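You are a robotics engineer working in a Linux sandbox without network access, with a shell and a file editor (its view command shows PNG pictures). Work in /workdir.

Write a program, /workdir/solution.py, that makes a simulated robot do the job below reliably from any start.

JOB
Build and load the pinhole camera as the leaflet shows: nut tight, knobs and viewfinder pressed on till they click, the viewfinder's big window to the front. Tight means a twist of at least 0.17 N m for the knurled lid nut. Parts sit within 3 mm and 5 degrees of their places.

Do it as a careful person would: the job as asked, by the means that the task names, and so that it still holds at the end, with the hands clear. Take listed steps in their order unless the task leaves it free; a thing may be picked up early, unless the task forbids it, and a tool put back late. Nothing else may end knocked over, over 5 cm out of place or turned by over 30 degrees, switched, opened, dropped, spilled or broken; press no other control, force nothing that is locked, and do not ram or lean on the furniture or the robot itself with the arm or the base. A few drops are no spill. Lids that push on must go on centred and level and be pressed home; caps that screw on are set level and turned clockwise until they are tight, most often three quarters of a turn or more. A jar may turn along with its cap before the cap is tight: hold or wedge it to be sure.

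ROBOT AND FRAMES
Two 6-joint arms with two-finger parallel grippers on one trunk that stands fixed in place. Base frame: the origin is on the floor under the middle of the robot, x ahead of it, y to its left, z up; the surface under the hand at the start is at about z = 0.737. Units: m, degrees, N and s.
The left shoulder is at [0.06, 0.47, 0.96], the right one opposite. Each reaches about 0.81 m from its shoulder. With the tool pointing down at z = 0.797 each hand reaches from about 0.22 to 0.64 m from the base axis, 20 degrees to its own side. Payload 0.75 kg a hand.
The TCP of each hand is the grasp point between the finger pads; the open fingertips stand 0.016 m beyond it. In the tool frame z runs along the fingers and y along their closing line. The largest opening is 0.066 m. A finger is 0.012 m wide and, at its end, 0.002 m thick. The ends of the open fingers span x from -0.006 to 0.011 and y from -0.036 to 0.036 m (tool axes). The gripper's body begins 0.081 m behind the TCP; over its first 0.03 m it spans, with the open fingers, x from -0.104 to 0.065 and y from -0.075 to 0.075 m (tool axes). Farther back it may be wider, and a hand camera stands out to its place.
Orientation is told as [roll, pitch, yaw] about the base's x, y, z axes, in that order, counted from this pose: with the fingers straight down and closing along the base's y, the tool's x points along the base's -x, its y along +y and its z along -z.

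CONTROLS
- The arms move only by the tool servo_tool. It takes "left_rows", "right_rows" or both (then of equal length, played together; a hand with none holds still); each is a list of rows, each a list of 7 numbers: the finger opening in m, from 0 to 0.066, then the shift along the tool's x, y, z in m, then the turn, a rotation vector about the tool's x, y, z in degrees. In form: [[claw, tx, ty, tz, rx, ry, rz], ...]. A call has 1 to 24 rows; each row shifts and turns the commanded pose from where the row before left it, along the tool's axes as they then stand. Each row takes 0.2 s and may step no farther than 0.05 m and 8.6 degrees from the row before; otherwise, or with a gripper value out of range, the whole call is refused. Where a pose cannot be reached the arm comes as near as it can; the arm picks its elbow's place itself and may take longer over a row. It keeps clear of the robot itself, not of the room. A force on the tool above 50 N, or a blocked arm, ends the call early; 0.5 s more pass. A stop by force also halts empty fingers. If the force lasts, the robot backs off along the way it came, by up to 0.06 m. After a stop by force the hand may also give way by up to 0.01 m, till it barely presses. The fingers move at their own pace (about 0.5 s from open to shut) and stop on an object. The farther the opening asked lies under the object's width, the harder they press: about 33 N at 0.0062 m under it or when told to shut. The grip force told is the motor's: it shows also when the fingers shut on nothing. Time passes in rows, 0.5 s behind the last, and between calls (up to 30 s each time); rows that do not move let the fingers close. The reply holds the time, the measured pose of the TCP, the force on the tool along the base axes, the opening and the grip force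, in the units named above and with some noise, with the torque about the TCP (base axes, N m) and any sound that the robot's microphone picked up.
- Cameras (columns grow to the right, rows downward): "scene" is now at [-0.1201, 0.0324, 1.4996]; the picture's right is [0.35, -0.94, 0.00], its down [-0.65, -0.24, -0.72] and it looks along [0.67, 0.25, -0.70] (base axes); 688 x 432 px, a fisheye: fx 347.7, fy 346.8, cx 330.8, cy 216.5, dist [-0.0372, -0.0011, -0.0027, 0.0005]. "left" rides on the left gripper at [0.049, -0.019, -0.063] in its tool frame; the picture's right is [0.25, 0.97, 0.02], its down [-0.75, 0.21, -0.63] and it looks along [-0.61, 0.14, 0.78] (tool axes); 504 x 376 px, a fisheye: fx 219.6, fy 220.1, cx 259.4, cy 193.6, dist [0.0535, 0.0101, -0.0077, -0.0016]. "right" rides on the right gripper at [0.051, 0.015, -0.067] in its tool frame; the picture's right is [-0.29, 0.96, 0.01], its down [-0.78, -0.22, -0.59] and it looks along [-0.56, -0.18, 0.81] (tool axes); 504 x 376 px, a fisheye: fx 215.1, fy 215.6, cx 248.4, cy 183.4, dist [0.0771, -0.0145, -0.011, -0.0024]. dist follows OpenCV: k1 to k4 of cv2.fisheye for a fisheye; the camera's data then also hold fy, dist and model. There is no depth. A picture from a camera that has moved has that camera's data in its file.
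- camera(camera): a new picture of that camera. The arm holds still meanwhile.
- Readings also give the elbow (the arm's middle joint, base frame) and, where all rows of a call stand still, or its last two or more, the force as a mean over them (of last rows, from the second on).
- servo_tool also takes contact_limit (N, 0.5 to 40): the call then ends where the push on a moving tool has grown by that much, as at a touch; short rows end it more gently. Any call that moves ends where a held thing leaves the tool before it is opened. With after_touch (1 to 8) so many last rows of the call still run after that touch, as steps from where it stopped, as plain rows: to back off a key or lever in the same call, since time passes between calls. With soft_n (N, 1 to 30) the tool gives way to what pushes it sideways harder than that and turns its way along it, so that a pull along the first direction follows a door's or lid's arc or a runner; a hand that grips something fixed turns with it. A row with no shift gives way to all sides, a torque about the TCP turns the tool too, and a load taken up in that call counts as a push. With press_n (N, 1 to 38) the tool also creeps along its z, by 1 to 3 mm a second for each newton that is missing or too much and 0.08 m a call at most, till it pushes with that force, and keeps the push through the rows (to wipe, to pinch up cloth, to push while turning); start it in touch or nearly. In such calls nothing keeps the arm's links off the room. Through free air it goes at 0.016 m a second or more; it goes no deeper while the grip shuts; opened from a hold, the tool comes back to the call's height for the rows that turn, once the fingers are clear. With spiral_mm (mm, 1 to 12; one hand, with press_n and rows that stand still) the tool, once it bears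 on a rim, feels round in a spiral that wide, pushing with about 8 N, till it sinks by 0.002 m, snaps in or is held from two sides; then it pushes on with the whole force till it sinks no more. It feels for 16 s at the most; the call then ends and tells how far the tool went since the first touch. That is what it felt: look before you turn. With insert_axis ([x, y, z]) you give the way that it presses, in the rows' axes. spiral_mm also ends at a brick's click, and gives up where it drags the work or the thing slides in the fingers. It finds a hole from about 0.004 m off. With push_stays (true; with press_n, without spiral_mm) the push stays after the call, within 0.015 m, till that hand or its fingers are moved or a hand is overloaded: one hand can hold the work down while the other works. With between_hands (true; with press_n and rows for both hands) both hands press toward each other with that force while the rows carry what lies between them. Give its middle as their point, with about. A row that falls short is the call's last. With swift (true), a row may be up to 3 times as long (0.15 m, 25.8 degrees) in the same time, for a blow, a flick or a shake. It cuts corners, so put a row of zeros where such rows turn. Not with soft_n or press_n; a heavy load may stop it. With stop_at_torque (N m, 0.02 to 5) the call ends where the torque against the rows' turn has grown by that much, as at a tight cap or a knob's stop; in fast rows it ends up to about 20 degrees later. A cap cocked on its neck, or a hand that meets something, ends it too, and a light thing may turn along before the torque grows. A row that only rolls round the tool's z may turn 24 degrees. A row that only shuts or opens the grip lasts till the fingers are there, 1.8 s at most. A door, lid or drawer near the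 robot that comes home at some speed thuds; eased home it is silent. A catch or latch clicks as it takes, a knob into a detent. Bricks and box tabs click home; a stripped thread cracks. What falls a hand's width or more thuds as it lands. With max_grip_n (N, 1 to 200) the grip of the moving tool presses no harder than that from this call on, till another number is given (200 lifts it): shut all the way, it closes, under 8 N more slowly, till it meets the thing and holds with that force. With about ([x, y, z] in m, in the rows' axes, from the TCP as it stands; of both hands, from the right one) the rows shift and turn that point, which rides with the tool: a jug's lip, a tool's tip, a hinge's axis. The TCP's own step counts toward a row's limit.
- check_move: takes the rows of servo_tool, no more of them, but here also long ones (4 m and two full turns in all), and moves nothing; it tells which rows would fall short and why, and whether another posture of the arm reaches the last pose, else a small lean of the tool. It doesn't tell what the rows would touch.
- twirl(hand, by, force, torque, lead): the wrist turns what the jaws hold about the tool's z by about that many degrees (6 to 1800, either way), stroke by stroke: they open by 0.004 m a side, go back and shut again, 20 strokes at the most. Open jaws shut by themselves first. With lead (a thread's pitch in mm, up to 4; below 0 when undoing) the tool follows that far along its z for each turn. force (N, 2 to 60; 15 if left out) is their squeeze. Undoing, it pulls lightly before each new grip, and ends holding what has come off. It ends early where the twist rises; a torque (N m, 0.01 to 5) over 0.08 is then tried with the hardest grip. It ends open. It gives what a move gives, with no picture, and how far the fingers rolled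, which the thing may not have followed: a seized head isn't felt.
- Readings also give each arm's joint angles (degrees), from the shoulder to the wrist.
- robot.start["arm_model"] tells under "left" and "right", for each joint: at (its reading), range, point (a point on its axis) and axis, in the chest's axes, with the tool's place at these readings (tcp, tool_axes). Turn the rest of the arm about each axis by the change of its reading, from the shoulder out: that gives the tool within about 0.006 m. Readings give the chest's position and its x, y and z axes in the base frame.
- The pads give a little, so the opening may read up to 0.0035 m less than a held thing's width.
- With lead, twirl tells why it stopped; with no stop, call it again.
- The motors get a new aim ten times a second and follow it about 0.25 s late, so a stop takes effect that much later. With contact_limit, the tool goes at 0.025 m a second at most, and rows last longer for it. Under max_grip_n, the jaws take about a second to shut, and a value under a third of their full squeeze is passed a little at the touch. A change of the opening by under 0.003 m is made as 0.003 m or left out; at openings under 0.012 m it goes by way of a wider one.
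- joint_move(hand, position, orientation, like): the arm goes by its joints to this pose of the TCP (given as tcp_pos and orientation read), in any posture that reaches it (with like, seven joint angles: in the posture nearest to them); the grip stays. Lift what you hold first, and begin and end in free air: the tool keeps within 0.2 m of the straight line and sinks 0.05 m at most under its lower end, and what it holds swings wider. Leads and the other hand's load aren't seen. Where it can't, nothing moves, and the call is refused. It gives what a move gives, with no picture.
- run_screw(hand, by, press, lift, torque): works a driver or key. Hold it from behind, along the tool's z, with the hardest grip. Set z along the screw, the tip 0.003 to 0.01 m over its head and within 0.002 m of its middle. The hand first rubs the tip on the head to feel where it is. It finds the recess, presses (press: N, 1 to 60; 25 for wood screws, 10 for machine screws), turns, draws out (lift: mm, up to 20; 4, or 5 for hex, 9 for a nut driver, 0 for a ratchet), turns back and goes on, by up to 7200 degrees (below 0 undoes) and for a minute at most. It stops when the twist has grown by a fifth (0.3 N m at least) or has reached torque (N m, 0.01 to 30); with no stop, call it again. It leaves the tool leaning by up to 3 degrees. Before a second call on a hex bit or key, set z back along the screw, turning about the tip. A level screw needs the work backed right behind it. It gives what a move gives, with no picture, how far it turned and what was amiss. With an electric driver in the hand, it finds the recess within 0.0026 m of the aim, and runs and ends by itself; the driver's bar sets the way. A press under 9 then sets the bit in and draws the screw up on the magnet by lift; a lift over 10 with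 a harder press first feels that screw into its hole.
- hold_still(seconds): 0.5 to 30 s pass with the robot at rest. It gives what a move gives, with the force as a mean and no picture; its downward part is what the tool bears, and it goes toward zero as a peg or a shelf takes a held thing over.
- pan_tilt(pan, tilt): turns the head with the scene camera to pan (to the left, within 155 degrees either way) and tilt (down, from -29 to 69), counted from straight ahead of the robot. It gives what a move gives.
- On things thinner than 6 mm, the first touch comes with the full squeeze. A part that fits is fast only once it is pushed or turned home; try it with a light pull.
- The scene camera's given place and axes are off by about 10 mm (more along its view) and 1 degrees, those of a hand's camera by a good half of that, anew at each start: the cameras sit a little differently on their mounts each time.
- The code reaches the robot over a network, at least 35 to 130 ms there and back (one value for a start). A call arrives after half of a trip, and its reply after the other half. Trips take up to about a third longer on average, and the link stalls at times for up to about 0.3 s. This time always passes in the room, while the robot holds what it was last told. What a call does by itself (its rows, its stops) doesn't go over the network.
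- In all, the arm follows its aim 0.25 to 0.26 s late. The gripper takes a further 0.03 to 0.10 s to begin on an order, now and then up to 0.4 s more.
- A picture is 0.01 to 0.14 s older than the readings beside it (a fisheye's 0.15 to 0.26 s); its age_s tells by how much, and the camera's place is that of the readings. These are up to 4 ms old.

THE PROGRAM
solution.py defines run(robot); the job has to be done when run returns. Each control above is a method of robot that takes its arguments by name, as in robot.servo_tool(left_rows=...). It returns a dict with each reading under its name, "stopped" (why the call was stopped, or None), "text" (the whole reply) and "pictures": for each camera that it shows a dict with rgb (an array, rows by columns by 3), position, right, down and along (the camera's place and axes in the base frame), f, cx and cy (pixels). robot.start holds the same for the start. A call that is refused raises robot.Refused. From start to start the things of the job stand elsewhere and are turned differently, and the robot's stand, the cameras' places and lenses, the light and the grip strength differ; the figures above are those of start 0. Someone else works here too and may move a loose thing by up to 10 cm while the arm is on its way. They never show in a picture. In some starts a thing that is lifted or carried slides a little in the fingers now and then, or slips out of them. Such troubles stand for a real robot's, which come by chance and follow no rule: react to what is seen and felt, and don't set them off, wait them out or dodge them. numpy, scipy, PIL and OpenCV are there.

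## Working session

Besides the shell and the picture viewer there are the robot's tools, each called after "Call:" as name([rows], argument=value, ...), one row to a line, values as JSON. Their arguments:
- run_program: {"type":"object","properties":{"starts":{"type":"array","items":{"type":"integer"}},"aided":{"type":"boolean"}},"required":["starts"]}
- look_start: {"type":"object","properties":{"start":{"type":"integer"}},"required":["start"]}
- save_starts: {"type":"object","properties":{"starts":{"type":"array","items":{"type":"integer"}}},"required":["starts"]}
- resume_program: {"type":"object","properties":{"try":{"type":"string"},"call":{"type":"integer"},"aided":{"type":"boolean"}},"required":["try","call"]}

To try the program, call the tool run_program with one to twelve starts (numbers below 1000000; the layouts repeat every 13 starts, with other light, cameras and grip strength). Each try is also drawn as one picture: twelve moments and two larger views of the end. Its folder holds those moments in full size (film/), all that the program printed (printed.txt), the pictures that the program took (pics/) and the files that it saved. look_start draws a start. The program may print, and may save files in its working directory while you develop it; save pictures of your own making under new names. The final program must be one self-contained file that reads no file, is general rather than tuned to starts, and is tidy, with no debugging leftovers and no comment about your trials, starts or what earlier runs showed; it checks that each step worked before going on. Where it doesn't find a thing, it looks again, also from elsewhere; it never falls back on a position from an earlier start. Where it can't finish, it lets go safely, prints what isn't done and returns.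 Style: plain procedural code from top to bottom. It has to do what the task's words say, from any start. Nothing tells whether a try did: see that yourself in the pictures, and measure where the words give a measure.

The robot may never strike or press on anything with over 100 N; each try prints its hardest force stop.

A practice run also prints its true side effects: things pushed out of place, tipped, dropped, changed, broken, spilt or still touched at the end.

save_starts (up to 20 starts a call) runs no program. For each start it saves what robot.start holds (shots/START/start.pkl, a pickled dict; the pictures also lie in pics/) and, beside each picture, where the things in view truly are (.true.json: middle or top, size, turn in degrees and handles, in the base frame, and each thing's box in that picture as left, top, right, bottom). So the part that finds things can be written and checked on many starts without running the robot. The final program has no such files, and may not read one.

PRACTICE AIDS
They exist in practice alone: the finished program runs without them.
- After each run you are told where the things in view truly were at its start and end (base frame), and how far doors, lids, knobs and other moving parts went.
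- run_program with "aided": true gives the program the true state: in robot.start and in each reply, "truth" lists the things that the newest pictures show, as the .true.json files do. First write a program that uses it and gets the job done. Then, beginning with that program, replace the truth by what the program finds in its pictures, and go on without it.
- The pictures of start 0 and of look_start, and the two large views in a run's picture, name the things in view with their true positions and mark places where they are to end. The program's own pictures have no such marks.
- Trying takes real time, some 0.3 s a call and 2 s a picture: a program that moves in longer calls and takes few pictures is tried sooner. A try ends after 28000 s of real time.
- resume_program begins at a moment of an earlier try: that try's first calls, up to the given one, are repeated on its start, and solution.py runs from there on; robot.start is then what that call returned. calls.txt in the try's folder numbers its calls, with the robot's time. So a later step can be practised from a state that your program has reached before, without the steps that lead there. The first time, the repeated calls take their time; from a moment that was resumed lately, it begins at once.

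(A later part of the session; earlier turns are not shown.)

```bash
cd /workdir && cat src/h_grasp.py src/i_handle.py
```

```text
# ---------------------------------------------------------------- choosing how to hold a part

PAD = np.array([3, 0, 15.4]) * MM                # the middle of the fingertips, in tool axes
ALL_ROUND = [(np.cos(a), np.sin(a), 0) for a in np.arange(0, 180, 15) * DEG]
GRIPS = {       # pinched point (mm), closing lines, width (mm), how far the tips reach past it (mm; below 0: by touch), drawback
    "body": [((0, -2.5, 80), ALL_ROUND, 6, 6, 0)] + [((x, 0, 64), [Y], 56, 6, 1.5) for x in (-32, 32)],
    "film": [((0, 0, 59), ALL_ROUND, 25, 6, 0), ((0, 0, 25), ALL_ROUND, 23.5, 6, 1)],
    "spool": [((0, 0, 61), ALL_ROUND, 25, 6, 0), ((0, 0, 25), ALL_ROUND, 13, 6, 1)],
    "mask": [((x, 0, 61), [Y], 3, 4.5, 0.03 * abs(x)) for x in (-28, -14, 0, 14, 28)]
    + [grip for x in (-31.7, 31.7) for grip in (((x, 0, 25), [Y], 3, 4.5, 2), ((x, 0, 25), [X], 6.6, -2, 3))],
    "plate": [((0, 0, 59), [Y], 1.6, 6, 0), ((0, 0, 25), [X], 30, -2.5, 3)] + [((x, 0, 25), [Y], 1.6, 5, 2) for x in (-10, 10)],
    "shutter": [((0, 0, 63), [Y], 4, 4.5, 0), ((0, 0, 62), [X], 26, 5, 0.5), ((0, 0, 32), [X], 26, -1, 2)]
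    + [(point, [Y], 4, 4.5, 2) for point in ((-8, 0, 28), (8, 0, 28), (0, 0, 5))],
    "lid": [((x, 0, 5), [Y], 56, 3, 0.01 * abs(x)) for x in (-60, -28, 28, 60)] + [((-29, 0, 11.5), ALL_ROUND, 6.6, 2, 2)]
    + [((0, y, 4), [Z], 8, 5, 2) for y in (-20, 20)],
    "nut": [((0, 0, 6), ALL_ROUND, 22, 3, 0), ((0, 0, 5.5), [Z], 11, 1, 2)],
    "knob": [((0, 0, 23), ALL_ROUND, 22, 4, 0), ((0, 0, 7), ALL_ROUND, 6.4, 4, 0.2)],
    "finder": [((0, 0, 13), [X], 18, 5, 0), ((0, 0, 13), [Y], 26, 5, 0.1), ((0, 0, 10.5), [Z], 21, 3, 1), ((0, 0, 4), [X], 18, 1, 2)],
}
GRIPS["second knob"] = GRIPS["knob"]
SEATS = {       # in the leaflet's order: place on the body (mm), heights over it at which the part enters (mm), equal ways round
    "mask": ((0, 9.5, 6), [66], 2), "plate": ((0, -21.5, 6), [66], 2), "shutter": ((0, -30.55, 20), [52, 42], 1),
    "film": ((-56.1, 6, 6), [66], 24), "spool": ((56.1, 6, 6), [66], 24), "lid": ((0, 0, TOP), [19, 5.7], 1),
    "nut": ((0, -2.5, TOP + LID), [11], 24), "knob": ((-56.05, 5.9, TOP + LID - 15), [15], 24),
    "second knob": ((56.05, 5.9, TOP + LID - 15), [15], 24), "finder": ((-29, 0, TOP + LID), [6], 1),
}
INSIDE = ("mask", "plate", "film", "spool")
DROPPED_IN = (*INSIDE, "shutter")               # these slide the last of their way by their own weight
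PRESSED_ON = ("knob", "second knob", "finder")
MOST_LEAN = 52 * DEG


def lean_of(pose):
    return angle_between(pose[:3, 2], -Z)


def all_grasps(job, name):
    """Every way to pinch a part: the tool's pose in the part's frame, the width pinched, and a drawback."""
    grasps = []
    for point, closings, width, past, drawback in GRIPS[name]:
        for closing in np.vstack([closings, np.negative(closings)]):
            first = Y if abs(closing[2]) > 0.5 else -Z
            start = frame(np.cross(closing, first), closing, first, np.array(point) * job["scale"] * MM)
            for askew in (0,) if len(closings) > 1 else (0, -5, 5, -10, 10):
                for angle in np.arange(0, 360, 7.5):
                    pose = start @ turn(Y * angle * DEG) @ turn(X * askew * DEG)
                    pose = pose @ shift(past * MM * Z - PAD + 6 * MM * pose[2, 0] * X * (name == "lid"))   # flat: use the lower corner
                    grasps.append({"pose": pose, "pinch": start[:3, 3], "closing": closing, "width": width * job["scale"] * MM,
                                   "drawback": drawback + 0.12 * abs(askew), "by_touch": past < 0})
    return grasps


def posture_cost(job, hand, pose, rise, slack=0.0):
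    """How awkward it is for an arm to work at a pose and up to a height over it (inf if it cannot)."""
    cost = 0.0
    for height in (0, rise):
        q = angles_for(job, hand, shift(height * Z) @ pose, slack)
        if q is None:
            return np.inf
        to_limit = np.minimum(q - LOWEST, HIGHEST - q) / (np.array([10, 10, 20, 30, 25, 20]) * DEG)
        cost = max(cost, 0.6 * np.clip(1 - to_limit, 0, 2).max() + 0.15 * abs(q[3]) + 0.03 * abs(q[5]))
    return cost


def hand_room(job, hand, pose, width, name):
    """The room that a hand at a pose leaves to all but one part; the wider parts of the hand count with a margin."""
    balls = hand_skin(job, hand, width)
    balls[:, 3] += np.clip(0.08 * (PAD[2] - balls[:, 2]), 0, 5 * MM)
    balls = carried(pose, balls)
    return min(clearance(job, balls, (name,)), room_clearance(job, balls[balls[:, 3] > 2 * MM]))


def crowding_cost(room):
    return np.inf if room < 0 else max(0.0, 1 - room / (5 * MM))


def fits_round(job, hand, name, grasp):
    balls = carried(grasp["pose"], hand_skin(job, hand, grasp["width"] + 3 * MM))
    return (distance_to(job["shapes"][name], np.eye(4), balls[:, :3]) - balls[:, 3]).min() > -2.5 * MM


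def pick_options(job, hand, name, pose):
    """The grasps with which a hand can reach a part at a pose, with their costs."""
    options = []
    for grasp in all_grasps(job, name):
        tool = pose @ grasp["pose"]
        if lean_of(tool) < MOST_LEAN:
            options.append((grasp["drawback"] + 1.5 * lean_of(tool) + posture_cost(job, hand, tool, 0.03), grasp))
    return [option for option in options if option[0] < np.inf]


def tips_too_low(job, tool, opening):
    """By how much the fingertips of a tool at a pose would reach into the table."""
    tips = FINGER_TIP + Y * opening / 2
    return max(0.0, job["table"] + MM - apply(tool, np.vstack([tips, tips * (1, -1, 1)]))[:, 2].min())


def pick_opening(job, hand, name, pose, grasp):
    """The opening with which to come down on a part, and the cost of the crowding there."""
    lift = tips_too_low(job, pose @ grasp["pose"], min(OPEN, grasp["width"] + 14 * MM))
    if lift > 3 * MM or not fits_round(job, hand, name, grasp):
        return np.inf, OPEN
    openings = [(extra + 200 * lift, min(OPEN, grasp["width"] + spare * MM)) for extra, spare in ((0, 22), (0.15, 14), (0.5, 8))]
    return min((extra + crowding_cost(hand_room(job, hand, pose @ grasp["pose"], width, name)), width) for extra, width in openings)


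def seat_poses(job, name):
    """The equally good poses of a part in the body's frame."""
    place, _, ways = SEATS[name]
    poses = [shift(np.array(place) * job["scale"] * MM) @ turn(Z * 2 * np.pi * k / ways) for k in range(ways)]
    if name == "nut":
        poses += [pose @ shift(2 * job["shapes"][name]["middle"]) @ turn(X * np.pi) for pose in poses]
    return poses


def best_seating(job, hand, name, grasp, slack=0.0):
    """The cheapest way to bring a part so held to its seat: cost, seat pose in the body's frame, height of release.

    slack (an angle) eases the limits, for a grip that came out a little different from its plan."""
    rise = SEATS[name][1][0] * job["scale"] * MM + 0.012
    options = []
    for seat in seat_poses(job, name):
        tool = job["places"]["body"] @ seat @ grasp["pose"]
        if lean_of(tool) < (20 * DEG if name in ("nut", *PRESSED_ON) else MOST_LEAN) + slack:
            options.append((lean_of(tool) + posture_cost(job, hand, tool, rise, slack), seat, tool))
    best = (np.inf, None, 0.0)
    for cost, seat, tool in sorted(options, key=lambda option: option[0]):
        for drop in np.array((0, 3, 6, 9, 12, 15, 18, 22, 27, 33) if name in DROPPED_IN else (0, 2)) * MM:
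            if cost + 25 * drop < best[0] and hand_room(job, hand, shift(drop * Z) @ tool, release_opening(grasp["width"]), name) > MM - 0.015 * slack:
                best = (cost + 25 * drop, seat, drop)
    return best


def release_opening(width):
    return float(np.clip(width + 7 * MM, 0.0125, OPEN))


def seating_cost(job, hand, name, grasp):
    return best_seating(job, hand, name, grasp)[0] if grasp["drawback"] < 2 else np.inf


def plan_grasp(job, name, then=lambda hand, grasp: 0.0):
    """The best empty hand, grasp and opening for picking a part up, or None. then(hand, grasp) is the cost of what is to follow."""
    least, plan, pose = np.inf, None, job["places"][name]
    options = [(cost, hand, grasp) for hand in HANDS if not job[hand]["holds"] for cost, grasp in pick_options(job, hand, name, pose)]
    for cost, hand, grasp in sorted(options, key=lambda option: option[0]):
        if cost > least - 0.1:
            break
        crowding, opening = pick_opening(job, hand, name, pose, grasp)
        cost += crowding + (then(hand, grasp) if cost + crowding < least else 0)
        if cost < least:
            least, plan = cost, {**grasp, "hand": hand, "opening": opening, "cost": cost}
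    return plan


def grasp_of(job, hand):
    return {"pose": inv(job[hand]["held"]), "width": job[hand]["held_width"]}
# ---------------------------------------------------------------- picking up and setting down

def freedom(pose, shifts, turns, about=(0, 0, 0), axes=np.eye(3)):
    """Steps (mm and degrees, along given axes) that a pose may take; the turns are about a point of its own frame."""
    lever = -pose[:3, :3] @ about
    steps = [np.append(axis * size * MM, 0 * X) for axis, size in zip(axes.T, shifts)]
    return np.array(steps + [np.append(np.cross(axis, lever), axis) * size * DEG for axis, size in zip(axes.T, turns)]).T


def surroundings(job, name):
    """All other things, as (shape, pose) pairs."""
    held = {job[hand]["holds"]: tool_pose(job, hand) @ job[hand]["held"] for hand in HANDS if job[hand]["holds"]}
    return [(job["shapes"][other], pose) for other, pose in {**job["places"], **held}.items() if other != name]


def refit(job, views, name, pose, steps, enough=0.7, tries=8):
    """The best fit of a thing's edges near a pose, from several starts if the first is poor."""
    best = None
    for guess in np.random.default_rng(1).normal(size=(tries, steps.shape[1])) * np.linspace(0, 1.5, tries)[:, None] ** 0.5:
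        found = fit_edges(views, job["shapes"][name], moved(pose, steps @ guess), steps, surroundings(job, name), (10, 6, 3, 2), pose)
        if best is None or found["share"] > best["share"] + 0.02:
            best = found
        if best["share"] > enough:
            break
    return best


def update_place(job, views, name, spread=4):
    """Fit a resting thing near its known place. Gives whether it is there. A part in a holder keeps the place of its nest."""
    pose, middle = job["places"][name], job["shapes"][name]["middle"]
    found = refit(job, views, name, pose, freedom(pose, (spread, spread, 1.5 * len(views)), (0.4, 0.4, spread)))
    note("  place", name, found["share"], found["count"], gap(pose, found["pose"])[:3] / MM, gap(pose, found["pose"])[3:] / DEG)
    if holder_of(job, name):
        return found["share"] > SEEN and length((apply(found["pose"], middle) - apply(pose, middle))[:2]) < 7 * MM
    if found["share"] > SEEN:
        job["places"][name] = found["pose"]
    return found["share"] > SEEN


def update_holder(job, views, holder):
    """Fit a holder near its known place, by its colour too, and move what stands in it along. Gives whether it was seen."""
    before, inside = job["places"][holder], [name for name in job["places"] if holder_of(job, name) == holder]
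    fits = [fit_resting(job, views, holder, before @ shift(0.011 * way), 3) for way in (0 * X, X, -X, Y, -Y)]
    job["places"][holder] = max(fits, key=merit)["pose"]
    seen = update_place(job, views, holder, 1.5)
    note("  holder moved", gap(before, job["places"][holder]) / UNITS)
    for name in inside:
        job["places"][name] = job["places"][holder] @ inv(before) @ job["places"][name]
    return seen


def update_held(job, views, hand):
    """Fit the pose of the held part in the fingers, and keep the fit if it is good."""
    arm, tool = job[hand], tool_pose(job, hand)
    pose = tool @ arm["held"]
    steps = freedom(pose, (2.5, 0.4, 1.5), (2.5, 3, 1), apply(inv(arm["held"]), PAD - 4 * MM * Z), tool[:3, :3])
    found = refit(job, views, arm["holds"], pose, steps, 0.6)
    note("  held", arm["holds"], found["share"], found["count"], gap(arm["held"], inv(tool) @ found["pose"])[:3] / MM, gap(arm["held"], inv(tool) @ found["pose"])[3:] / DEG)
    if found["share"] > 0.8 * SEEN:
        arm["held"] = inv(tool) @ found["pose"]
    return found["share"] > 0.8 * SEEN


def squeezed(held, grasp):
    """The pose in the tool that a part takes when the pads centre and square it."""
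    pinch = apply(held, grasp["pinch"])
    closing = held[:3, :3] @ grasp["closing"]
    return shift(pinch * (1, 0, 1)) @ turn(np.cross(closing, Y)) @ shift(-pinch) @ held


def close_on(job, hand, name, grasp, pose):
    """Shut the fingers on a part at a pose. Gives whether they hold it."""
    arm = job[hand]
    set_claw(job, hand, 0)
    pause(job, hand, 2)
    note("  closed", name, arm["width"] / MM, grasp["width"] / MM, gap(inv(grasp["pose"]), inv(tool_pose(job, hand)) @ pose)[:3] / MM)
    if abs(arm["width"] + 1.5 * MM - grasp["width"]) > 4 * MM:
        return False
    arm.update(holds=name, held=squeezed(inv(tool_pose(job, hand)) @ pose, grasp), taken_from=pose,
               held_width=grasp["width"], grip_width=arm["width"])
    job["places"].pop(name, None)
    return True


def still_holds(job, hand):
    arm = job[hand]
    return bool(arm["holds"]) and arm["width"] > max(0.2 * MM, min(0.5 * arm["grip_width"], arm["grip_width"] - 3 * MM))


def rise(job, hand, height, pace=0.01):
    return height <= 0 or glide(job, hand, shift(height * Z) @ tool_pose(job, hand), pace)


def look_round(job, hand, posture, spins=(80, 50), count=1):
    """Go to a posture, taking some pictures with the hand turned aside and one there. None at all if the arm doesn't get there."""
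    views = []
    for spin in () if posture is None else np.outer(spins, (1, -1) if posture[5] < 0 else (-1, 1)).ravel():
        turned = posture + np.eye(6)[5] * spin * DEG
        if len(views) < count and abs(turned[5]) < HIGHEST[5] and arm_clearance(job, hand, turned) > 8 * MM and travel(job, hand, turned):
            views.append(snap(job, hand))
    return views + [snap(job, hand)] if travel(job, hand, posture) else []


def come_down(job, hand, goal):
    """Lower the open fingers round a part, to a pose. Gives whether they got there."""
    glide(job, hand, shift(0.018 * Z) @ goal, 0.008)
    settle(job, hand, shift(0.018 * Z) @ goal, PAD, 1.2 * MM, 0, 3 * MM, 6)
    if length(landing(job, hand, shift(0.018 * Z) @ goal, PAD)[1][:2]) > 4 * MM:
        return False
    glide(job, hand, shift(2 * MM * Z) @ goal, 0.005)
    settle(job, hand, goal, PAD, 1.2 * MM, 0, 1.1 * MM, 10)
    height, miss, _ = landing(job, hand, goal, PAD)
    note("  down", height / MM, miss[:2] / MM)
    return abs(height) < 3 * MM and length(miss[:2]) < 3.5 * MM


def holder_came_along(job, hand, holder):
    """Whether a holder hangs on the part that is being drawn out of it."""
    view, pose = snap(job, hand), job["places"][holder]
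    nest = apply(inv(pose), job[hand]["taken_from"][:3, 3])
    step = (tool_pose(job, hand) @ job[hand]["held"] - job[hand]["taken_from"])[:3, 3]
    lifted = shift(step) @ pose
    resting = refit(job, [view], holder, pose, freedom(pose, (4, 4, 0.2), (0.1, 0.1, 4)))
    hanging = refit(job, [view], holder, lifted, freedom(lifted, (2, 2, 0.5), (5, 5, 3), nest), 0.75, 12)
    note("  came along", resting["share"], resting["count"], hanging["share"], (apply(hanging["pose"], nest) - apply(pose, nest))[2] / MM)
    return hanging["share"] > max(0.6, resting["share"] + 0.15) and (apply(hanging["pose"], nest) - apply(pose, nest))[2] > 0.6 * step[2]


def levelled(pose, point):
    """A pose that lies nearly flat, turned about a point of its own frame to lie quite flat."""
    tilt = np.cross(pose[:3, 1] * np.sign(pose[2, 1]), Z)
    return moved(pose @ shift(point), np.append(0 * X, tilt * (length(tilt) < 3.5 * DEG))) @ shift(-point)


def pick(job, name, plan):
    """Pick a part up as planned, checking its place from just above. Gives whether the hand holds it."""
    hand, holder = plan["hand"], holder_of(job, name)
    make_way(job, hand)
    views = look_round(job, hand, angles_for(job, hand, shift(0.03 * Z) @ job["places"][name] @ plan["pose"]))
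    if not views or holder and not update_holder(job, views, holder) or not update_place(job, views, name):
        forget(job, name)
        return False
    pose = levelled(job["places"][name], plan["pinch"]) if plan["by_touch"] else job["places"][name]
    goal = shift(tips_too_low(job, pose @ plan["pose"], plan["opening"]) * Z) @ pose @ plan["pose"]
    set_claw(job, hand, plan["opening"])
    if come_down(job, hand, goal) and (not plan["by_touch"] or sink(job, hand, 8 * MM)) and close_on(job, hand, name, plan, pose):
        rise(job, hand, 0.012 if name == "body" else 0.022, 0.004)
        if not (holder and still_holds(job, hand) and holder_came_along(job, hand, holder)):
            return still_holds(job, hand)
        glide(job, hand, goal, 0.004, free=False)
        job[hand]["holds"], job["places"][name] = None, pose
    set_claw(job, hand, plan["opening"])
    rise(job, hand, 0.03)
    set_claw(job, hand, OPEN)
    return False


def let_go(job, hand, height=0.035):
    """Open the fingers a little, lift the hand clear and open it wide."""
    arm = job[hand]
    set_claw(job, hand, release_opening(arm["held_width"]))
    arm["holds"] = None
    rise(job, hand, height)
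    set_claw(job, hand, OPEN)


def set_down(job, hand, pose):
    """Stand the held thing on the table at a pose."""
    arm = job[hand]
    name, goal = arm["holds"], pose @ inv(arm["held"])
    above = angles_for(job, hand, shift(0.012 * Z) @ goal, 5 * DEG)
    if not travel(job, hand, above) or not still_holds(job, hand):
        return False
    settle(job, hand, shift(0.008 * Z) @ goal, PAD, 2 * MM, 0, 2 * MM, 3)
    glide(job, hand, shift(-3 * MM * Z) @ goal, 0.003, free=False)
    job["places"][name] = shift(gap(goal, tool_pose(job, hand))[:3] * (1, 1, 0)) @ pose
    let_go(job, hand)
    return True


def free_spots(job, hand, name, pose, grasp, wanted):
    """Places on the table, nearest to a wanted one first, where a hand can stand a part that now rests at a pose."""
    upright = shift(*-pose[:2, 3], job["table"] - part_skin(job, name, pose)[:, 2].min()) @ pose
    opening = release_opening(grasp["width"])
    room = min(0.008, hand_room(job, hand, pose @ grasp["pose"], opening, name) - 2 * MM)
    points = np.mgrid[0.27:0.62:0.03, -0.5:0.51:0.03].reshape(2, -1).T
    for x, y in points[np.argsort(np.linalg.norm(points - wanted, axis=1))]:
        spots = [shift(x, y, 0) @ turn(Z * yaw * DEG) @ upright for yaw in range(0, 360, 30)]
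        costs = [posture_cost(job, hand, spot @ grasp["pose"], 0.03) for spot in spots]
        for cost, spot in sorted(zip(costs, spots), key=lambda option: option[0])[:3]:
            skin = part_skin(job, name, spot)
            if cost < np.inf and skin[:, 0].min() > 0.26 and not crowded(job, name, spot, 0.035) and not at_work_spot(job, skin):
                if hand_room(job, hand, spot @ grasp["pose"], opening, name) > room:
                    yield spot


def crowded(job, name, pose, room=0.015):
    """Whether a thing at a pose would lie too near, or on top of, another."""
    others = np.array([other[:3, 3] + 5 * MM * Z for key, other in job["places"].items() if key != name])
    return min(clearance(job, part_skin(job, name, pose), (name,)), distance_to(job["shapes"][name], pose, others).min()) < room


def at_work_spot(job, points):
    """Whether points lie where the body is worked on."""
    return bool(np.all(np.abs(apply(inv(job["work_spot"]), points[:, :3])[:, :2]) < (0.115, 0.06), 1).any())


def put_aside(job, hand, toward):
    """Stand the held thing on a free place toward one arm, on the face it was resting on. Gives whether that worked."""
    arm = job[hand]
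    spots = free_spots(job, hand, arm["holds"], arm["taken_from"], grasp_of(job, hand), (0.38, -0.2 * SIDE[toward]))
    return any(still_holds(job, hand) and set_down(job, hand, spot) for _, spot in zip(range(5), spots))


def free_hand(job, hand):
    """Empty a hand: put aside what it holds, or open it if that has slipped out."""
    if job[hand]["holds"] and not put_aside(job, hand, hand) and not still_holds(job, hand):
        note("LOST", job[hand]["holds"])
        job["last_seen"][job[hand]["holds"]], job[hand]["holds"] = tool_pose(job, hand)[:3, 3], None
        rise(job, hand, 0.02)
        set_claw(job, hand, OPEN)


def lay_down(job, hand):
    """As a last resort, lower what a hand holds straight down till it rests on something, and let it go."""
    if job[hand]["holds"]:
        for _ in range(40):
            if not glide(job, hand, shift(-0.012 * Z) @ tool_pose(job, hand), 0.004):
                break
        relax(job, hand)
        let_go(job, hand)


def move_part(job, name, plan, toward):
    """Pick a part up and stand it within easy reach of one arm, off the work spot. Gives whether that worked."""
    note("move", name, plan["hand"], float(plan["cost"]), lean_of(job["places"][name] @ plan["pose"]) / DEG, toward)
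    return pick(job, name, plan) and put_aside(job, plan["hand"], toward)


def rakings(job, name):
    """Ways to draw a part toward an arm, with the shut fingers on it if it is flat, else behind it: hand, tool pose and stroke."""
    skin = part_skin(job, name, job["places"][name])
    middle, top = apply(job["places"][name], job["shapes"][name]["middle"]), np.percentile(skin[:, 2], 75)
    flat, room = np.ptp(skin[:, 2]) < 0.016, min(4 * MM, clearance(job, skin, (name,)) - MM)
    for lean, side in sorted(np.mgrid[0:53:7.5, -90:91:30].reshape(2, -1).T, key=length):
        for hand, spin in [(hand, spin) for hand in nearest_first(middle) for spin in (0, 180, 90, -90)]:
            bearing = heading(middle - SHOULDER[hand]) + side * DEG
            away = turn(Z * bearing)[:3, 0]
            over = shift(*middle[:2], top + (6 if flat else -8) * MM) @ tool_axes(bearing, lean * DEG, spin * DEG) @ shift(-PAD)
            tools = (shift(behind * away) @ over for behind in np.arange(0, 0.08, 0.005))
            tool = next((tool for tool in tools if hand_room(job, hand, tool, 0, None) > 2 * MM), None)
            path = [shift(-drawn * away) for drawn in (0, 0.03, 0.06, 0.09)]
            if tool is not None and apply(path[-1], middle)[0] > 0.3 and all(
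                    posture_cost(job, hand, step @ tool, 0.04) < np.inf and hand_room(job, hand, step @ tool, 0, name) > MM
                    and clearance(job, carried(step, skin), (name,)) > room for step in path):
                yield hand, tool, -0.09 * away - 0.014 * flat * Z


def rake(job, name):
    """Draw a part that no hand can pinch some way toward an arm, if one reaches it."""
    for _, (hand, tool, stroke) in zip(range(3), rakings(job, name)):
        note("rake", name, hand, lean_of(tool) / DEG, stroke / MM)
        if make_way(job, hand) and travel(job, hand, angles_for(job, hand, shift(0.04 * Z) @ tool)):
            set_claw(job, hand, 0)
            if come_down(job, hand, tool) and sink(job, hand, MM - stroke[2]):
                glide(job, hand, shift(stroke) @ tool, 0.005, free=False, start=shift(stroke[2] * Z) @ tool)
            rise(job, hand, 0.04)
            set_claw(job, hand, OPEN)
            break


def move_to(job, name, goals):
    """Stand a thing at the first of some poses that a hand can take it to. Gives whether that worked."""
    for goal in goals:
        plan = plan_grasp(job, name, lambda hand, grasp: posture_cost(job, hand, goal @ grasp["pose"], 0.03))
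        note("move to", goal[:2, 3] / MM, heading(goal[:, 0]) / DEG, plan and (plan["hand"], round(float(plan["cost"]), 2), round(lean_of(job["places"][name] @ plan["pose"]) / DEG)))
        if plan:
            hand = plan["hand"]
            if not pick(job, name, plan):
                return False
            update_held(job, [snap(job, hand)], hand)
            if set_down(job, hand, goal) and not update_place(job, [snap(job, hand)], name, 8):
                forget(job, name)
            return name in job["places"]
    return False
```

```bash
cd /workdir && cat src/k_fasten.py; cat dev/harness.py; cat dev/inject.py; cat dev/w.py
```

```text
# ---------------------------------------------------------------- the nut and the parts that click on

NUT_TORQUE = 0.2                # N m beyond the wrist's friction, in three readings running: the 0.17 asked for and a margin
NUT_OPENING = 0.034


def reach_to(job, hand, goal, within=1.5 * MM):
    """Move the fingertips straight to a pose at any lean, correcting the miss a few times. Gives whether they got near."""
    glide(job, hand, goal, 0.006)
    for _ in range(8):
        miss = gap(tool_pose(job, hand) @ shift(PAD), goal @ shift(PAD))
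        if length(miss[:3]) < within:
            break
        slopes = arm_jacobian(hand, job[hand]["q"] + job[hand]["offsets"], PAD) * np.repeat([1, 0.05], 3)[:, None]
        step = np.linalg.solve(slopes.T @ slopes + np.diag([9e-3, 2e-2, 3e-3, 1e-4, 1e-4, 1e-5]), slopes.T @ (miss * np.repeat([1, 0.05], 3)))
        drive(job, hand, [job[hand]["q"] + step], joints=np.abs(step) * np.linalg.norm(slopes, axis=0) > 0.4 * within)
    note("  reach", miss / UNITS)
    return length(apply(goal, PAD) - apply(tool_pose(job, hand), PAD)) < 2.5 * within


def steadying_plans(job):
    """Ways for one hand to hold the body's nearer end from the side while the other turns the nut, with most room to turn first.

    Each names the holding hand, its grip, and the other's pose round the nut, both in the body's frame."""
    body, size = job["places"]["body"], job["scale"] * MM
    stud = shift(np.array(SEATS["nut"][0]) * size + 6 * MM * Z)
    on_stud = [stud @ tool_axes(0, 0, spin * DEG) @ shift(-PAD) for spin in range(0, 360, 15)]
    plans = []
    for helper, spin, lean in [(hand, spin, lean) for hand in HANDS for spin in (180, 0) for lean in (65, 58, 72, 50, 44)]:
        end, turner = np.sign(apply(inv(body), SHOULDER[helper])[0]), OTHER[helper]
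        grasp = shift(np.array([62 * end, 0, 48]) * size) @ tool_axes(heading(-end * X), lean * DEG, spin * DEG) @ shift(-PAD)
        outside, inside = (angles_for(job, helper, body @ grasp @ shift(-back * Z)) for back in (0.04, 0))
        if outside is None or inside is None:
            continue
        coming, holding = arm_skin(job, helper, outside), arm_skin(job, helper, inside)
        rolls = [(balls_apart(arm_skin(job, turner, q), holding), abs(q[5]), pose)
                 for pose in on_stud for q in [angles_for(job, turner, body @ pose)] if q is not None]
        if rolls and min(room_clearance(job, holding), clearance(job, holding, ("body",)), room_clearance(job, coming), clearance(job, coming)) > 4 * MM:
            _, _, pose = max(rolls, key=lambda option: min(option[0], 0.03) - 0.005 * option[1])
            plans.append({"helper": helper, "grasp": grasp, "on_stud": pose, "free": sum(room > 0.012 for room, _, _ in rolls)})
    plans.sort(key=lambda plan: -min(plan["free"], 20))
    return [plan for plan in plans if plan["free"] >= 0.6 * plans[0]["free"]]


def steady_body(job, hand, grasp):
    """Take hold of the body's end. Gives whether the hand has it."""
    if not travel(job, hand, angles_for(job, hand, job["places"]["body"] @ grasp @ shift(-0.04 * Z))):
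        return False
    update_place(job, [snap(job, hand)], "body")
    reach_to(job, hand, job["places"]["body"] @ grasp @ shift(-0.022 * Z))
    reach_to(job, hand, job["places"]["body"] @ grasp, 2.5 * MM)
    set_claw(job, hand, 0)
    pause(job, hand, 2)
    note("  steady", hand, lean_of(grasp) / DEG, job[hand]["width"] / MM)
    return abs(job[hand]["width"] - 55 * MM * job["scale"]) < 4 * MM


def leave_body(job, hand):
    if job[hand]["claw"] == 0:
        set_claw(job, hand, OPEN)
        glide(job, hand, tool_pose(job, hand) @ shift(-0.045 * Z), 0.006)


def twist(job, hand):
    """The torque with which the wrist turns the tool clockwise: the lesser of its reading and of what the joint's lag tells."""
    arm = job[hand]
    by_lag = SIDE[hand] * (arm["aim_q"] - arm["lead"] - arm["q"])[5] * STIFFNESS[5]
    return float(min(-tool_pose(job, hand)[:3, 2] @ job["reading"][hand + "_ft_torque"], by_lag))


def roll(job, hand, angle):
    """Turn the tool clockwise about the middle of its pads, with the wrist alone."""
    arm = job[hand]
    q, step = arm["aim_q"] + arm["offsets"], np.eye(6)[5] * SIDE[hand] * angle
    drift = apply(arm_pose(hand, q), PAD) - apply(arm_pose(hand, q + step), PAD)
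    step[3:5] = np.linalg.lstsq(arm_jacobian(hand, q + step, PAD)[:2, 3:5], drift[:2], rcond=0.1)[0]
    return send(job, hand, [arm["aim_q"] + step] * 2)


def free_roll(job, hand, way):
    """How far the tool can be rolled one way before it meets its limit or the other arm."""
    least = min(10 * MM, arms_apart(job, hand, job[hand]["q"]) - 2 * MM)
    for angle in np.arange(10, 350, 10) * DEG:
        turned = job[hand]["q"] + np.eye(6)[5] * SIDE[hand] * way * angle
        if turned[5] * SIDE[hand] * way > HIGHEST[5] or arms_apart(job, hand, turned) < least:
            break
    return angle - 10 * DEG


def has_nut(job, hand):
    return abs(job[hand]["width"] - 20.5 * MM * job["scale"]) < 2.8 * MM


def grip_nut(job, hand, level):
    """Roll the open hand back and take a new grip on the nut, with the fingertips at a height. Gives whether it has it."""
    roll(job, hand, -free_roll(job, hand, -1))
    pause(job, hand, 2)
    update_place(job, [snap(job, hand)], "body", 2)
    stud = apply(job["places"]["body"], np.array(SEATS["nut"][0]) * job["scale"] * MM)
    goal = shift(*stud[:2], level) @ tool_axes(heading(-tool_pose(job, hand)[:, 0]), 0, 0) @ shift(-PAD)
    settle(job, hand, goal, PAD, 0.9 * MM, 0, 1.2 * MM, 14)
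    height, miss, _ = landing(job, hand, goal, PAD)
    note("  nut grip", height / MM, miss[:2] / MM)
    if abs(height) < 2.2 * MM and length(miss[:2]) < 2.5 * MM:
        relax(job, hand)
        set_claw(job, hand, 0)
        pause(job, hand, 2)
    return has_nut(job, hand)


def turn_nut(job, hand, idle):
    """Turn the held nut clockwise till the twist rises or the wrist is at its end. Gives the angle, and the lasting twist."""
    room, turned, twists = free_roll(job, hand, 1), 0.0, [0.0] * 4
    while turned < room and has_nut(job, hand) and min(twists[-3:]) < 1.3 * NUT_TORQUE and min(twists[-5:]) < NUT_TORQUE:
        step = (1 if twists[-1] > 1.3 * NUT_TORQUE else 3 if twists[-1] > 0.5 * NUT_TORQUE or len(twists) < 6 else 9) * DEG
        if not roll(job, hand, min(step, room - turned + DEG)):
            break
        turned += step
        twists.append(twist(job, hand) - idle)
    note("  stroke", idle, turned / DEG, np.round(twists[-7:], 2) * 100, max(twists), job[hand]["width"] / MM)
    return turned, float(ndimage.minimum_filter(twists, 3, mode="constant").max())


def screw_down(job, hand):
    """From around the nut, screw it down stroke by stroke till two grips running find it tight. Gives whether they did."""
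    rub_free = 4.8 * MM
    sink(job, hand, 12 * MM)
    level = apply(tool_pose(job, hand), PAD)[2] + rub_free
    note("  lid felt", apply(inv(job["places"]["body"]) @ tool_pose(job, hand), PAD)[2] / MM - (TOP + LID) * job["scale"])
    sink(job, hand, -rub_free)
    roll(job, hand, -min(40 * DEG, free_roll(job, hand, -1)))
    idle = float(np.clip(np.mean([twist(job, hand) * roll(job, hand, 3 * DEG) for _ in range(10)][2:]), 0, 0.1))
    found_tight = 0
    for _ in range(14):
        if grip_nut(job, hand, level):
            turned, lasting = turn_nut(job, hand, idle)
            found_tight = found_tight * (turned < 45 * DEG) + (lasting > NUT_TORQUE)
        relax(job, hand)
        lost = job[hand]["width"] < 0.012
        set_claw(job, hand, NUT_OPENING)
        if lost or found_tight == 2:
            break
    return found_tight == 2


def tighten_nut(job, attempt):
    """Hold the body with one hand and screw the nut down with the other, each attempt in another way. Gives whether it is tight."""
    plans = steadying_plans(job)
    if not plans:
        forget(job, "body")
        return False
    plan = plans[attempt % len(plans)]
    hand = OTHER[plan["helper"]]
    make_way(job, hand)
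    views = look_round(job, hand, angles_for(job, hand, shift(0.03 * Z) @ job["places"]["body"] @ plan["on_stud"]))
    if not views or not update_place(job, views, "body"):
        forget(job, "body")
        return False
    tight = False
    if steady_body(job, plan["helper"], plan["grasp"]) and update_place(job, [snap(job, hand)], "body"):
        set_claw(job, hand, NUT_OPENING)
        tight = come_down(job, hand, job["places"]["body"] @ plan["on_stud"]) and screw_down(job, hand)
        rise(job, hand, 0.03)
        set_claw(job, hand, OPEN)
    leave_body(job, plan["helper"])
    note("TIGHT", tight, rel_truth(job, "nut"))
    return tight


def press(job, hand, most):
    """Push straight down with the fingertips, harder and harder, till something clicks or a force is read. Then ease off."""
    arm = job[hand]
    start = arm["aim_q"]
    lead = -arm_jacobian(hand, arm["q"] + arm["offsets"], PAD)[2] / STIFFNESS
    for force in range(3, most + 6, 3):
        went = send(job, hand, [start + lead * force] * 3, 0.006)
        note("   press", force, job["reading"].get(hand + "_mean force"), apply(inv(job["places"]["body"]) @ tool_pose(job, hand), PAD) / MM)
        if clicked(job) or not went or job["reading"][hand + "_mean force"][2] > most:
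            break
    send(job, hand, [start + lead] * 3, 0.006)


def stir(job, hand, radius):
    """Lead the fingertips twice round a small circle, on whatever they bear on."""
    arm = job[hand]
    slopes = arm_jacobian(hand, arm["q"] + arm["offsets"], PAD)
    ring = [wrist_step(slopes, np.array([np.cos(a), np.sin(a), -0.5, 0, 0, 0]) * radius) for a in np.linspace(0, 4 * np.pi, 19)]
    send(job, hand, [arm["aim_q"] + step for step in ring + [0, 0]], 0.004)


def poke(job, hand, name, tool):
    """Press on the top of a part that stands in its seat, with shut fingers, till it clicks or as hard as any fit needs.

    A knob that doesn't click may stand on the rim of its reel's socket; rocking it works its foot in."""
    update_place(job, [snap(job, hand)], "body")
    set_claw(job, hand, 0)
    for attempt in range(3):
        touch_top(job, hand, name, tool)
        if attempt and name in KNOBS:
            stir(job, hand, (1.5 + attempt) * MM)
        press(job, hand, 41)
        rise(job, hand, 0.03)
        if clicked(job):
            break
    set_claw(job, hand, OPEN)


def press_on(job, hand, seat):
    """Press a knob or the viewfinder that has entered home, and let it go. Gives whether it clicked.

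    It is pressed in the grip only as hard as the pads hold it without sliding."""
    name, tool = job[hand]["holds"], tool_for(job, hand, seat, 3 * MM)
    rub(job, hand, tool, job[hand]["held"][:3, 3], 0.4 * MM, 0, 5)
    press(job, hand, 27)
    for opening in () if clicked(job) else (release_opening(job[hand]["held_width"]), 0):    # it settles, and is squared again
        set_claw(job, hand, opening)
        relax(job, hand)
    let_go(job, hand)
    if not clicked(job):
        poke(job, hand, name, tool)
    if not clicked(job):
        job["places"][name] = job["places"]["body"] @ shift(2.5 * MM * Z) @ seat
    return clicked(job)

# ================= dev harness
import pickle, time, traceback, copy
np.set_printoptions(suppress=True, linewidth=200, precision=2)
NAMES = {'pinhole camera body': 'body', 'film roll': 'film', 'empty spool': 'spool', 'frame mask': 'mask', 'pinhole plate': 'plate',
         'shutter slide': 'shutter', 'camera lid': 'lid', 'knurled lid nut': 'nut', 'winding knob': 'knob', 'viewfinder': 'finder',
         'slide holder': 'slide holder', 'knob holder': 'knob holder', 'camera leaflet': 'leaflet'}
DEV = {'n': 0, 'views': [], 'calls': [], 'truth': {}, 'notes': [], 'tag': None, 'states': {}}

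class Spy:
    def __init__(s, robot):
        s.r = robot; s.start = robot.start; s.Refused = robot.Refused; s.see(robot.start)
    def see(s, r):
        DEV['last_truth'] = r.get('truth')
        for t in r.get('truth') or []:
            n = NAMES.get(t['name'], t['name'])
            if n == 'knob':
                d = {k: length(np.array(DEV['truth'][k]['centre']) - t['centre']) if k in DEV['truth'] else 0.02 for k in ('knob', 'second knob')}
                n = min(d, key=d.get)
            DEV['truth'][n] = t
    def __getattr__(s, name):
        def call(**kw):
            drop = False
            if name == 'servo_tool' and DEV.get('armed'):
                key = [k for k in kw if 'rows' in k][0]; rows = kw[key]; cum = np.cumsum([length(np.array(x[1:4])) for x in rows])
                if rows[0][0] == 0 and cum[-1] > 0.1:
                    k = min(15, int(np.searchsorted(cum, RNG.uniform(0.02, 0.17))))
                    kw = {key: rows[:k + 1] + [[min(0.066, DEV['armed'][1] + 0.014)] + [0] * 6] * 4 + [[0] * 7] * 4}; drop = True
            r = getattr(s.r, name)(**kw); DEV['n'] += 1; s.see(r)
            if drop:
                note('INJECTED', DEV['armed'][0], k); r = dict(r, stopped='injected'); DEV['dropped'].append(DEV.pop('armed')[0])
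            DEV['calls'].append((DEV['n'], name, kw, {k: v for k, v in r.items() if k != 'pictures'}))
            odd = {k: v for k, v in r.items() if k not in s.start and 'mean force' not in k and 'joints allow' not in k and k not in ('truth', 'taken', 'stops so far')}
            if odd: note('  REPLY', name, str(odd)[:400])
            return r
        return call

def note(*a):
    DEV['notes'].append('%d %s' % (DEV['n'], ' '.join(('%.3g' % x if isinstance(x, float) else str(x)) for x in a)))
    with open('notes.txt', 'a') as f: f.write(DEV['notes'][-1] + '\n')
    if a[0] == '  closed' and INJECT:
        DEV['armed'] = (a[1], a[3] * MM) if a[1] not in DEV['dropped'] and a[1] == DEV.get('part', 'body') and a[1] in INJECT else None
    if a[0] == 'survey' and DEV['dropped'] and DEV['last_truth'] is not None:
        n = DEV['dropped'][-1]; note('  lies', [(k, t['centre'], t['tilt']) for k, t in DEV['truth'].items() if k.endswith(n.split()[-1])])
    DEV['surveys'] = 0 if a[0] == 'FITTED' else DEV.get('surveys', 0) + (a[0] == 'survey')
    DEV['tries'] = 0 if a[0] == 'FITTED' else DEV.get('tries', 0) + (a[0] in ('fetch', 'seat', 'move', 'bring body'))
    if a[0] != 'cpu' and (DEV['surveys'] > MOST_SURVEYS or DEV['tries'] > MOST_TRIES): raise StopRun()

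RNG = np.random.default_rng()
INJECT = []
DEV['dropped'] = []
_fit_part, _tighten_nut = fit_part, tighten_nut
def fit_part(job, name):
    DEV.update(part=name, surveys=0, tries=0)
    try:
        return _fit_part(job, name)
    except StopRun:
        if not INJECT or name == 'lid': raise
        DEV.update(surveys=0, tries=0); note('SKIPPED', name)
        for h in HANDS: free_hand(job, h)
        return True
def tighten_nut(job, attempt):
    return bool(INJECT) or _tighten_nut(job, attempt)
MOST_SURVEYS = 4
MOST_TRIES = 12
class StopRun(Exception): pass
def light(job):
    return copy.deepcopy({k: v for k, v in job.items() if k not in ('robot', 'shapes', 'reading', 'views', 'overview', 'sightings')})

_make_view = make_view
def make_view(job, camera, picture):
    v = _make_view(job, camera, picture); v['n'] = DEV['n']
    st = light(job); st['sightings'] = list(job['sightings'])
    DEV['views'].append({'n': DEV['n'], 'camera': camera, 'tag': DEV['tag'], 'picture': {k: x for k, x in picture.items() if k != 'rgb'}, 'job': st, 'truth': DEV['last_truth']})
    return v

def true_pose(job, name, t=None):
    t = t or DEV['truth'][name]
    return shift(t['centre']) @ turn(Z * t['yaw'] * DEG) @ turn(X * (np.pi if t['tilt'] > 150 else 0)) @ shift(-job['shapes'][name]['middle'])

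def rel_truth(job, name):
    if not DEV['last_truth']: return ''
    b = DEV['truth']['body']
    B = shift(b['centre']) @ turn(Z * b['yaw'] * DEG) @ shift(np.array([0, 4, -45.5]) * MM * job['scale'])
    want = np.array(SEATS[name][0]) * MM * job['scale'] + job['shapes'][name]['middle']
    ts = [t for t in DEV['last_truth'] if NAMES.get(t['name']) == name.replace('second ', '')]
    if not ts: return 'unseen'
    t = min(ts, key=lambda t: length(apply(inv(B), t['centre']) - want))
    return 'TRUE off %s yaw %d tilt %d' % ((apply(inv(B), t['centre']) - want) / MM, (t['yaw'] - b['yaw'] + 180) % 360 - 180, t['tilt'])

def against_truth(job):
    out = []
    for n, P in job['places'].items():
        ts = [t for k, t in DEV['truth'].items() if k.replace('second ', '') == n.replace('second ', '') and n != 'leaflet']
        if not ts: continue
        c = apply(P, job['shapes'][n]['middle']); t = min(ts, key=lambda t: length(c - t['centre']))
        yaw = 0 if n in ROUND else wrap(heading(P[:, 0]) - t['yaw'] * DEG) / DEG
        if n in ('mask', 'plate') or n in NESTS: yaw = (yaw + 90) % 180 - 90
        if length(c - t['centre']) > .012 or abs(yaw) > 6: out.append('WRONG %s %d mm %d deg' % (n, length(c - t['centre']) / MM, yaw))
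    return out

def run(robot):
    t0 = time.process_time()
    try:
        main(Spy(robot))
    except StopRun:
        pass
    except Exception:
        note('CRASH', ' | '.join(l.strip() for l in traceback.format_exc().split('\n') if '^^' not in l)[-700:])
    note('cpu', time.process_time() - t0)
    pickle.dump(DEV, open('dev.pkl', 'wb'))


INJECT = [n for n in RESTS if n != 'body' or RNG.random() < .6]
import sys,glob,pickle,time,json,os;sys.path.insert(0,'/workdir/dev')
for f in sorted(glob.glob('/workdir/src/*.py')): exec(compile(open(f).read(),f,'exec'))
_mv=make_view
exec(open('/workdir/dev/harness.py').read())
make_view=_mv
def note(*a): print(' '.join(('%.3g' % x if isinstance(x, float) else str(x)) for x in a))
from tile import tile
_s=open('/workdir/dev/v.py').read()
exec(_s[_s.index('def draw'):_s.index('def tpose')]+_s[_s.index('def refine'):]);F6=np.diag([.02]*3+[.1]*3)
def load(d):
    if not os.path.isdir(d): d=sorted(glob.glob('/workdir/runs/'+d.replace('_','_start')))[-1]
    D=pickle.load(open(d+'/dev.pkl','rb'));D['dir']=d
    for c in('left','right','scene'):
        fs=sorted(glob.glob(d+'/pics/*_%s.png'%c),key=lambda f:int(os.path.basename(f).split('_')[0]))
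        js=[json.load(open(f[:-3]+'json')) if os.path.exists(f[:-3]+'json') else None for f in fs];k=0
        for r in D['views']:
            if r['camera']==c:
                m=[i for i,j in enumerate(js) if j and all(j.get(x)==(list(r['picture'][x]) if x!='age_s' else r['picture'].get(x)) for x in('position','along','age_s'))]
                r['file']=fs[m[-1]] if m else fs[min(k+(r['n']>0),len(fs)-1)];k+=r['n']>0
    return D
def jobat(D,rec,final=False):
    job=copy.deepcopy(rec['job'])
    if final:
        last=D['views'][-1]['job']
        for h in HANDS:
            for k in('offsets','mount','fingers_seen'):job[h][k]=last[h][k]
        for k in('table','scale'):job[k]=last[k]
    job.setdefault('leaflet',(.8,0,0,.42));job.setdefault('dice',np.random.default_rng(0));job.setdefault('fitted',[]);job['sounds']='';job.setdefault('last_seen',{});job.setdefault('either_way',set())
    set_scale(job,job['scale']);return job
def getview(D,rec,final=False):
    if isinstance(rec,int): rec=[r for r in D['views'] if r['n']>=rec][0]
    job=jobat(D,rec,final)
    rgb=np.ascontiguousarray(cv2.imread(rec['file'])[...,::-1])
    v=make_view(job,rec['camera'],{**rec['picture'],'rgb':rgb});v.update(n=rec['n'],tag=rec['tag'],truth=rec['truth'])
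    return job,v
def pic(v,gam=.6,label=None,flip=True):
    im=(255*(v['rgb'][...,::-1]/255.)**gam).astype(np.uint8)
    if flip and v['camera']!='scene':im=im[::-1,::-1]
    im=im.copy();cv2.putText(im,label or '%s %s'%(v['n'],v['tag']),(3,14),0,.5,(0,255,0),1);return im
def virt(v,target,half,n=300,gam=.6,label=None,asp=1):
    p=v['pose'][:3,3];a=unit(np.array(target)-p);r=unit(np.cross(a,Z));d=np.cross(a,r)
    u,w=np.meshgrid(np.linspace(-half,half,n),np.linspace(-half*asp,half*asp,int(n*asp)))
    uv=project(v,np.array(target)+u[...,None]*r+w[...,None]*d).astype(np.float32)
    im=cv2.remap(np.ascontiguousarray(v['image'][...,::-1]),uv[...,0],uv[...,1],cv2.INTER_CUBIC)
    im=(255*np.clip(im*.85,0,1)**gam).astype(np.uint8)
    if label:cv2.putText(im,label,(3,14),0,.45,(0,120,0),1)
    return im
if os.path.exists('/tmp/a.png'):os.remove('/tmp/a.png')
RUNS=['012_1']+['013_%d'%k for k in(0,2,3,4,5,6,7,8,9,10,11,12)];RUNS[0],RUNS[1]=RUNS[1],RUNS[0]
def truthat(D,n,name):
    best=None
    for k,_,_,r in D['calls']:
        for t in r.get('truth') or []:
            if NAMES.get(t['name'])==name and (best is None or abs(k-n)<best[0]):best=(abs(k-n),t)
def offset(D):
    job=jobat(D,D['views'][-1]);return apply(job['places']['body'],np.array([0,-4,45.5])*MM*job['scale'])-D['truth']['body']['centre']
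def stateat(D,n):
    job=jobat(D,[v for v in D['views'] if v['n']<=n][-1])
    r=[c for c in D['calls'] if c[0]<=n and 'left_joint angles' in c[3]][-1][3]; take_reading(job,r); return job
def series(D,name,a,b):
    job=jobat(D,D['views'][-1]);last=None
    for k,_,_,r in D['calls']:
        ts={NAMES.get(t['name']):t for t in r.get('truth') or []}
        if a<=k<=b and name.replace('second ','') in ts and 'body' in ts:
            DEV['truth']=ts;DEV['last_truth']=r['truth'];s=rel_truth(job,name)[9:]
            if s!=last:print(k,s,end='; ')
            last=s
    print()
def sight_views(D,n):
    recs=[r for r in D['views'] if r['n']<=n][-3:]
    job=jobat(D,recs[-1]);hand=[h for h in HANDS if job[h]['holds']][0]
    recs=[r for r in recs if np.abs(r['job'][hand]['q']-job[hand]['q']).max()<.15*DEG and r['n']>n-14]
    return job,hand,[getview(D,r)[1] for r in recs]
def overlay(v,target,half,placed,n=400,label=None):
    im=virt(v,target,half,n,label=label)
    p=v['pose'][:3,3];a=unit(np.array(target)-p);r=unit(np.cross(a,Z));d=np.cross(a,r)
    for (shape,pose,others),col in zip(placed,((0,255,0),(0,0,255),(255,0,0))):
        for w in apply(pose,outline(v,shape,pose,others)[0]):
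            w=p+(w-p)*((target-p)@a)/((w-p)@a)-target
            cv2.circle(im,(int((w@r/half+1)*n/2),int((w@d/half+1)*n/2)),1,col,-1)
    return im
```

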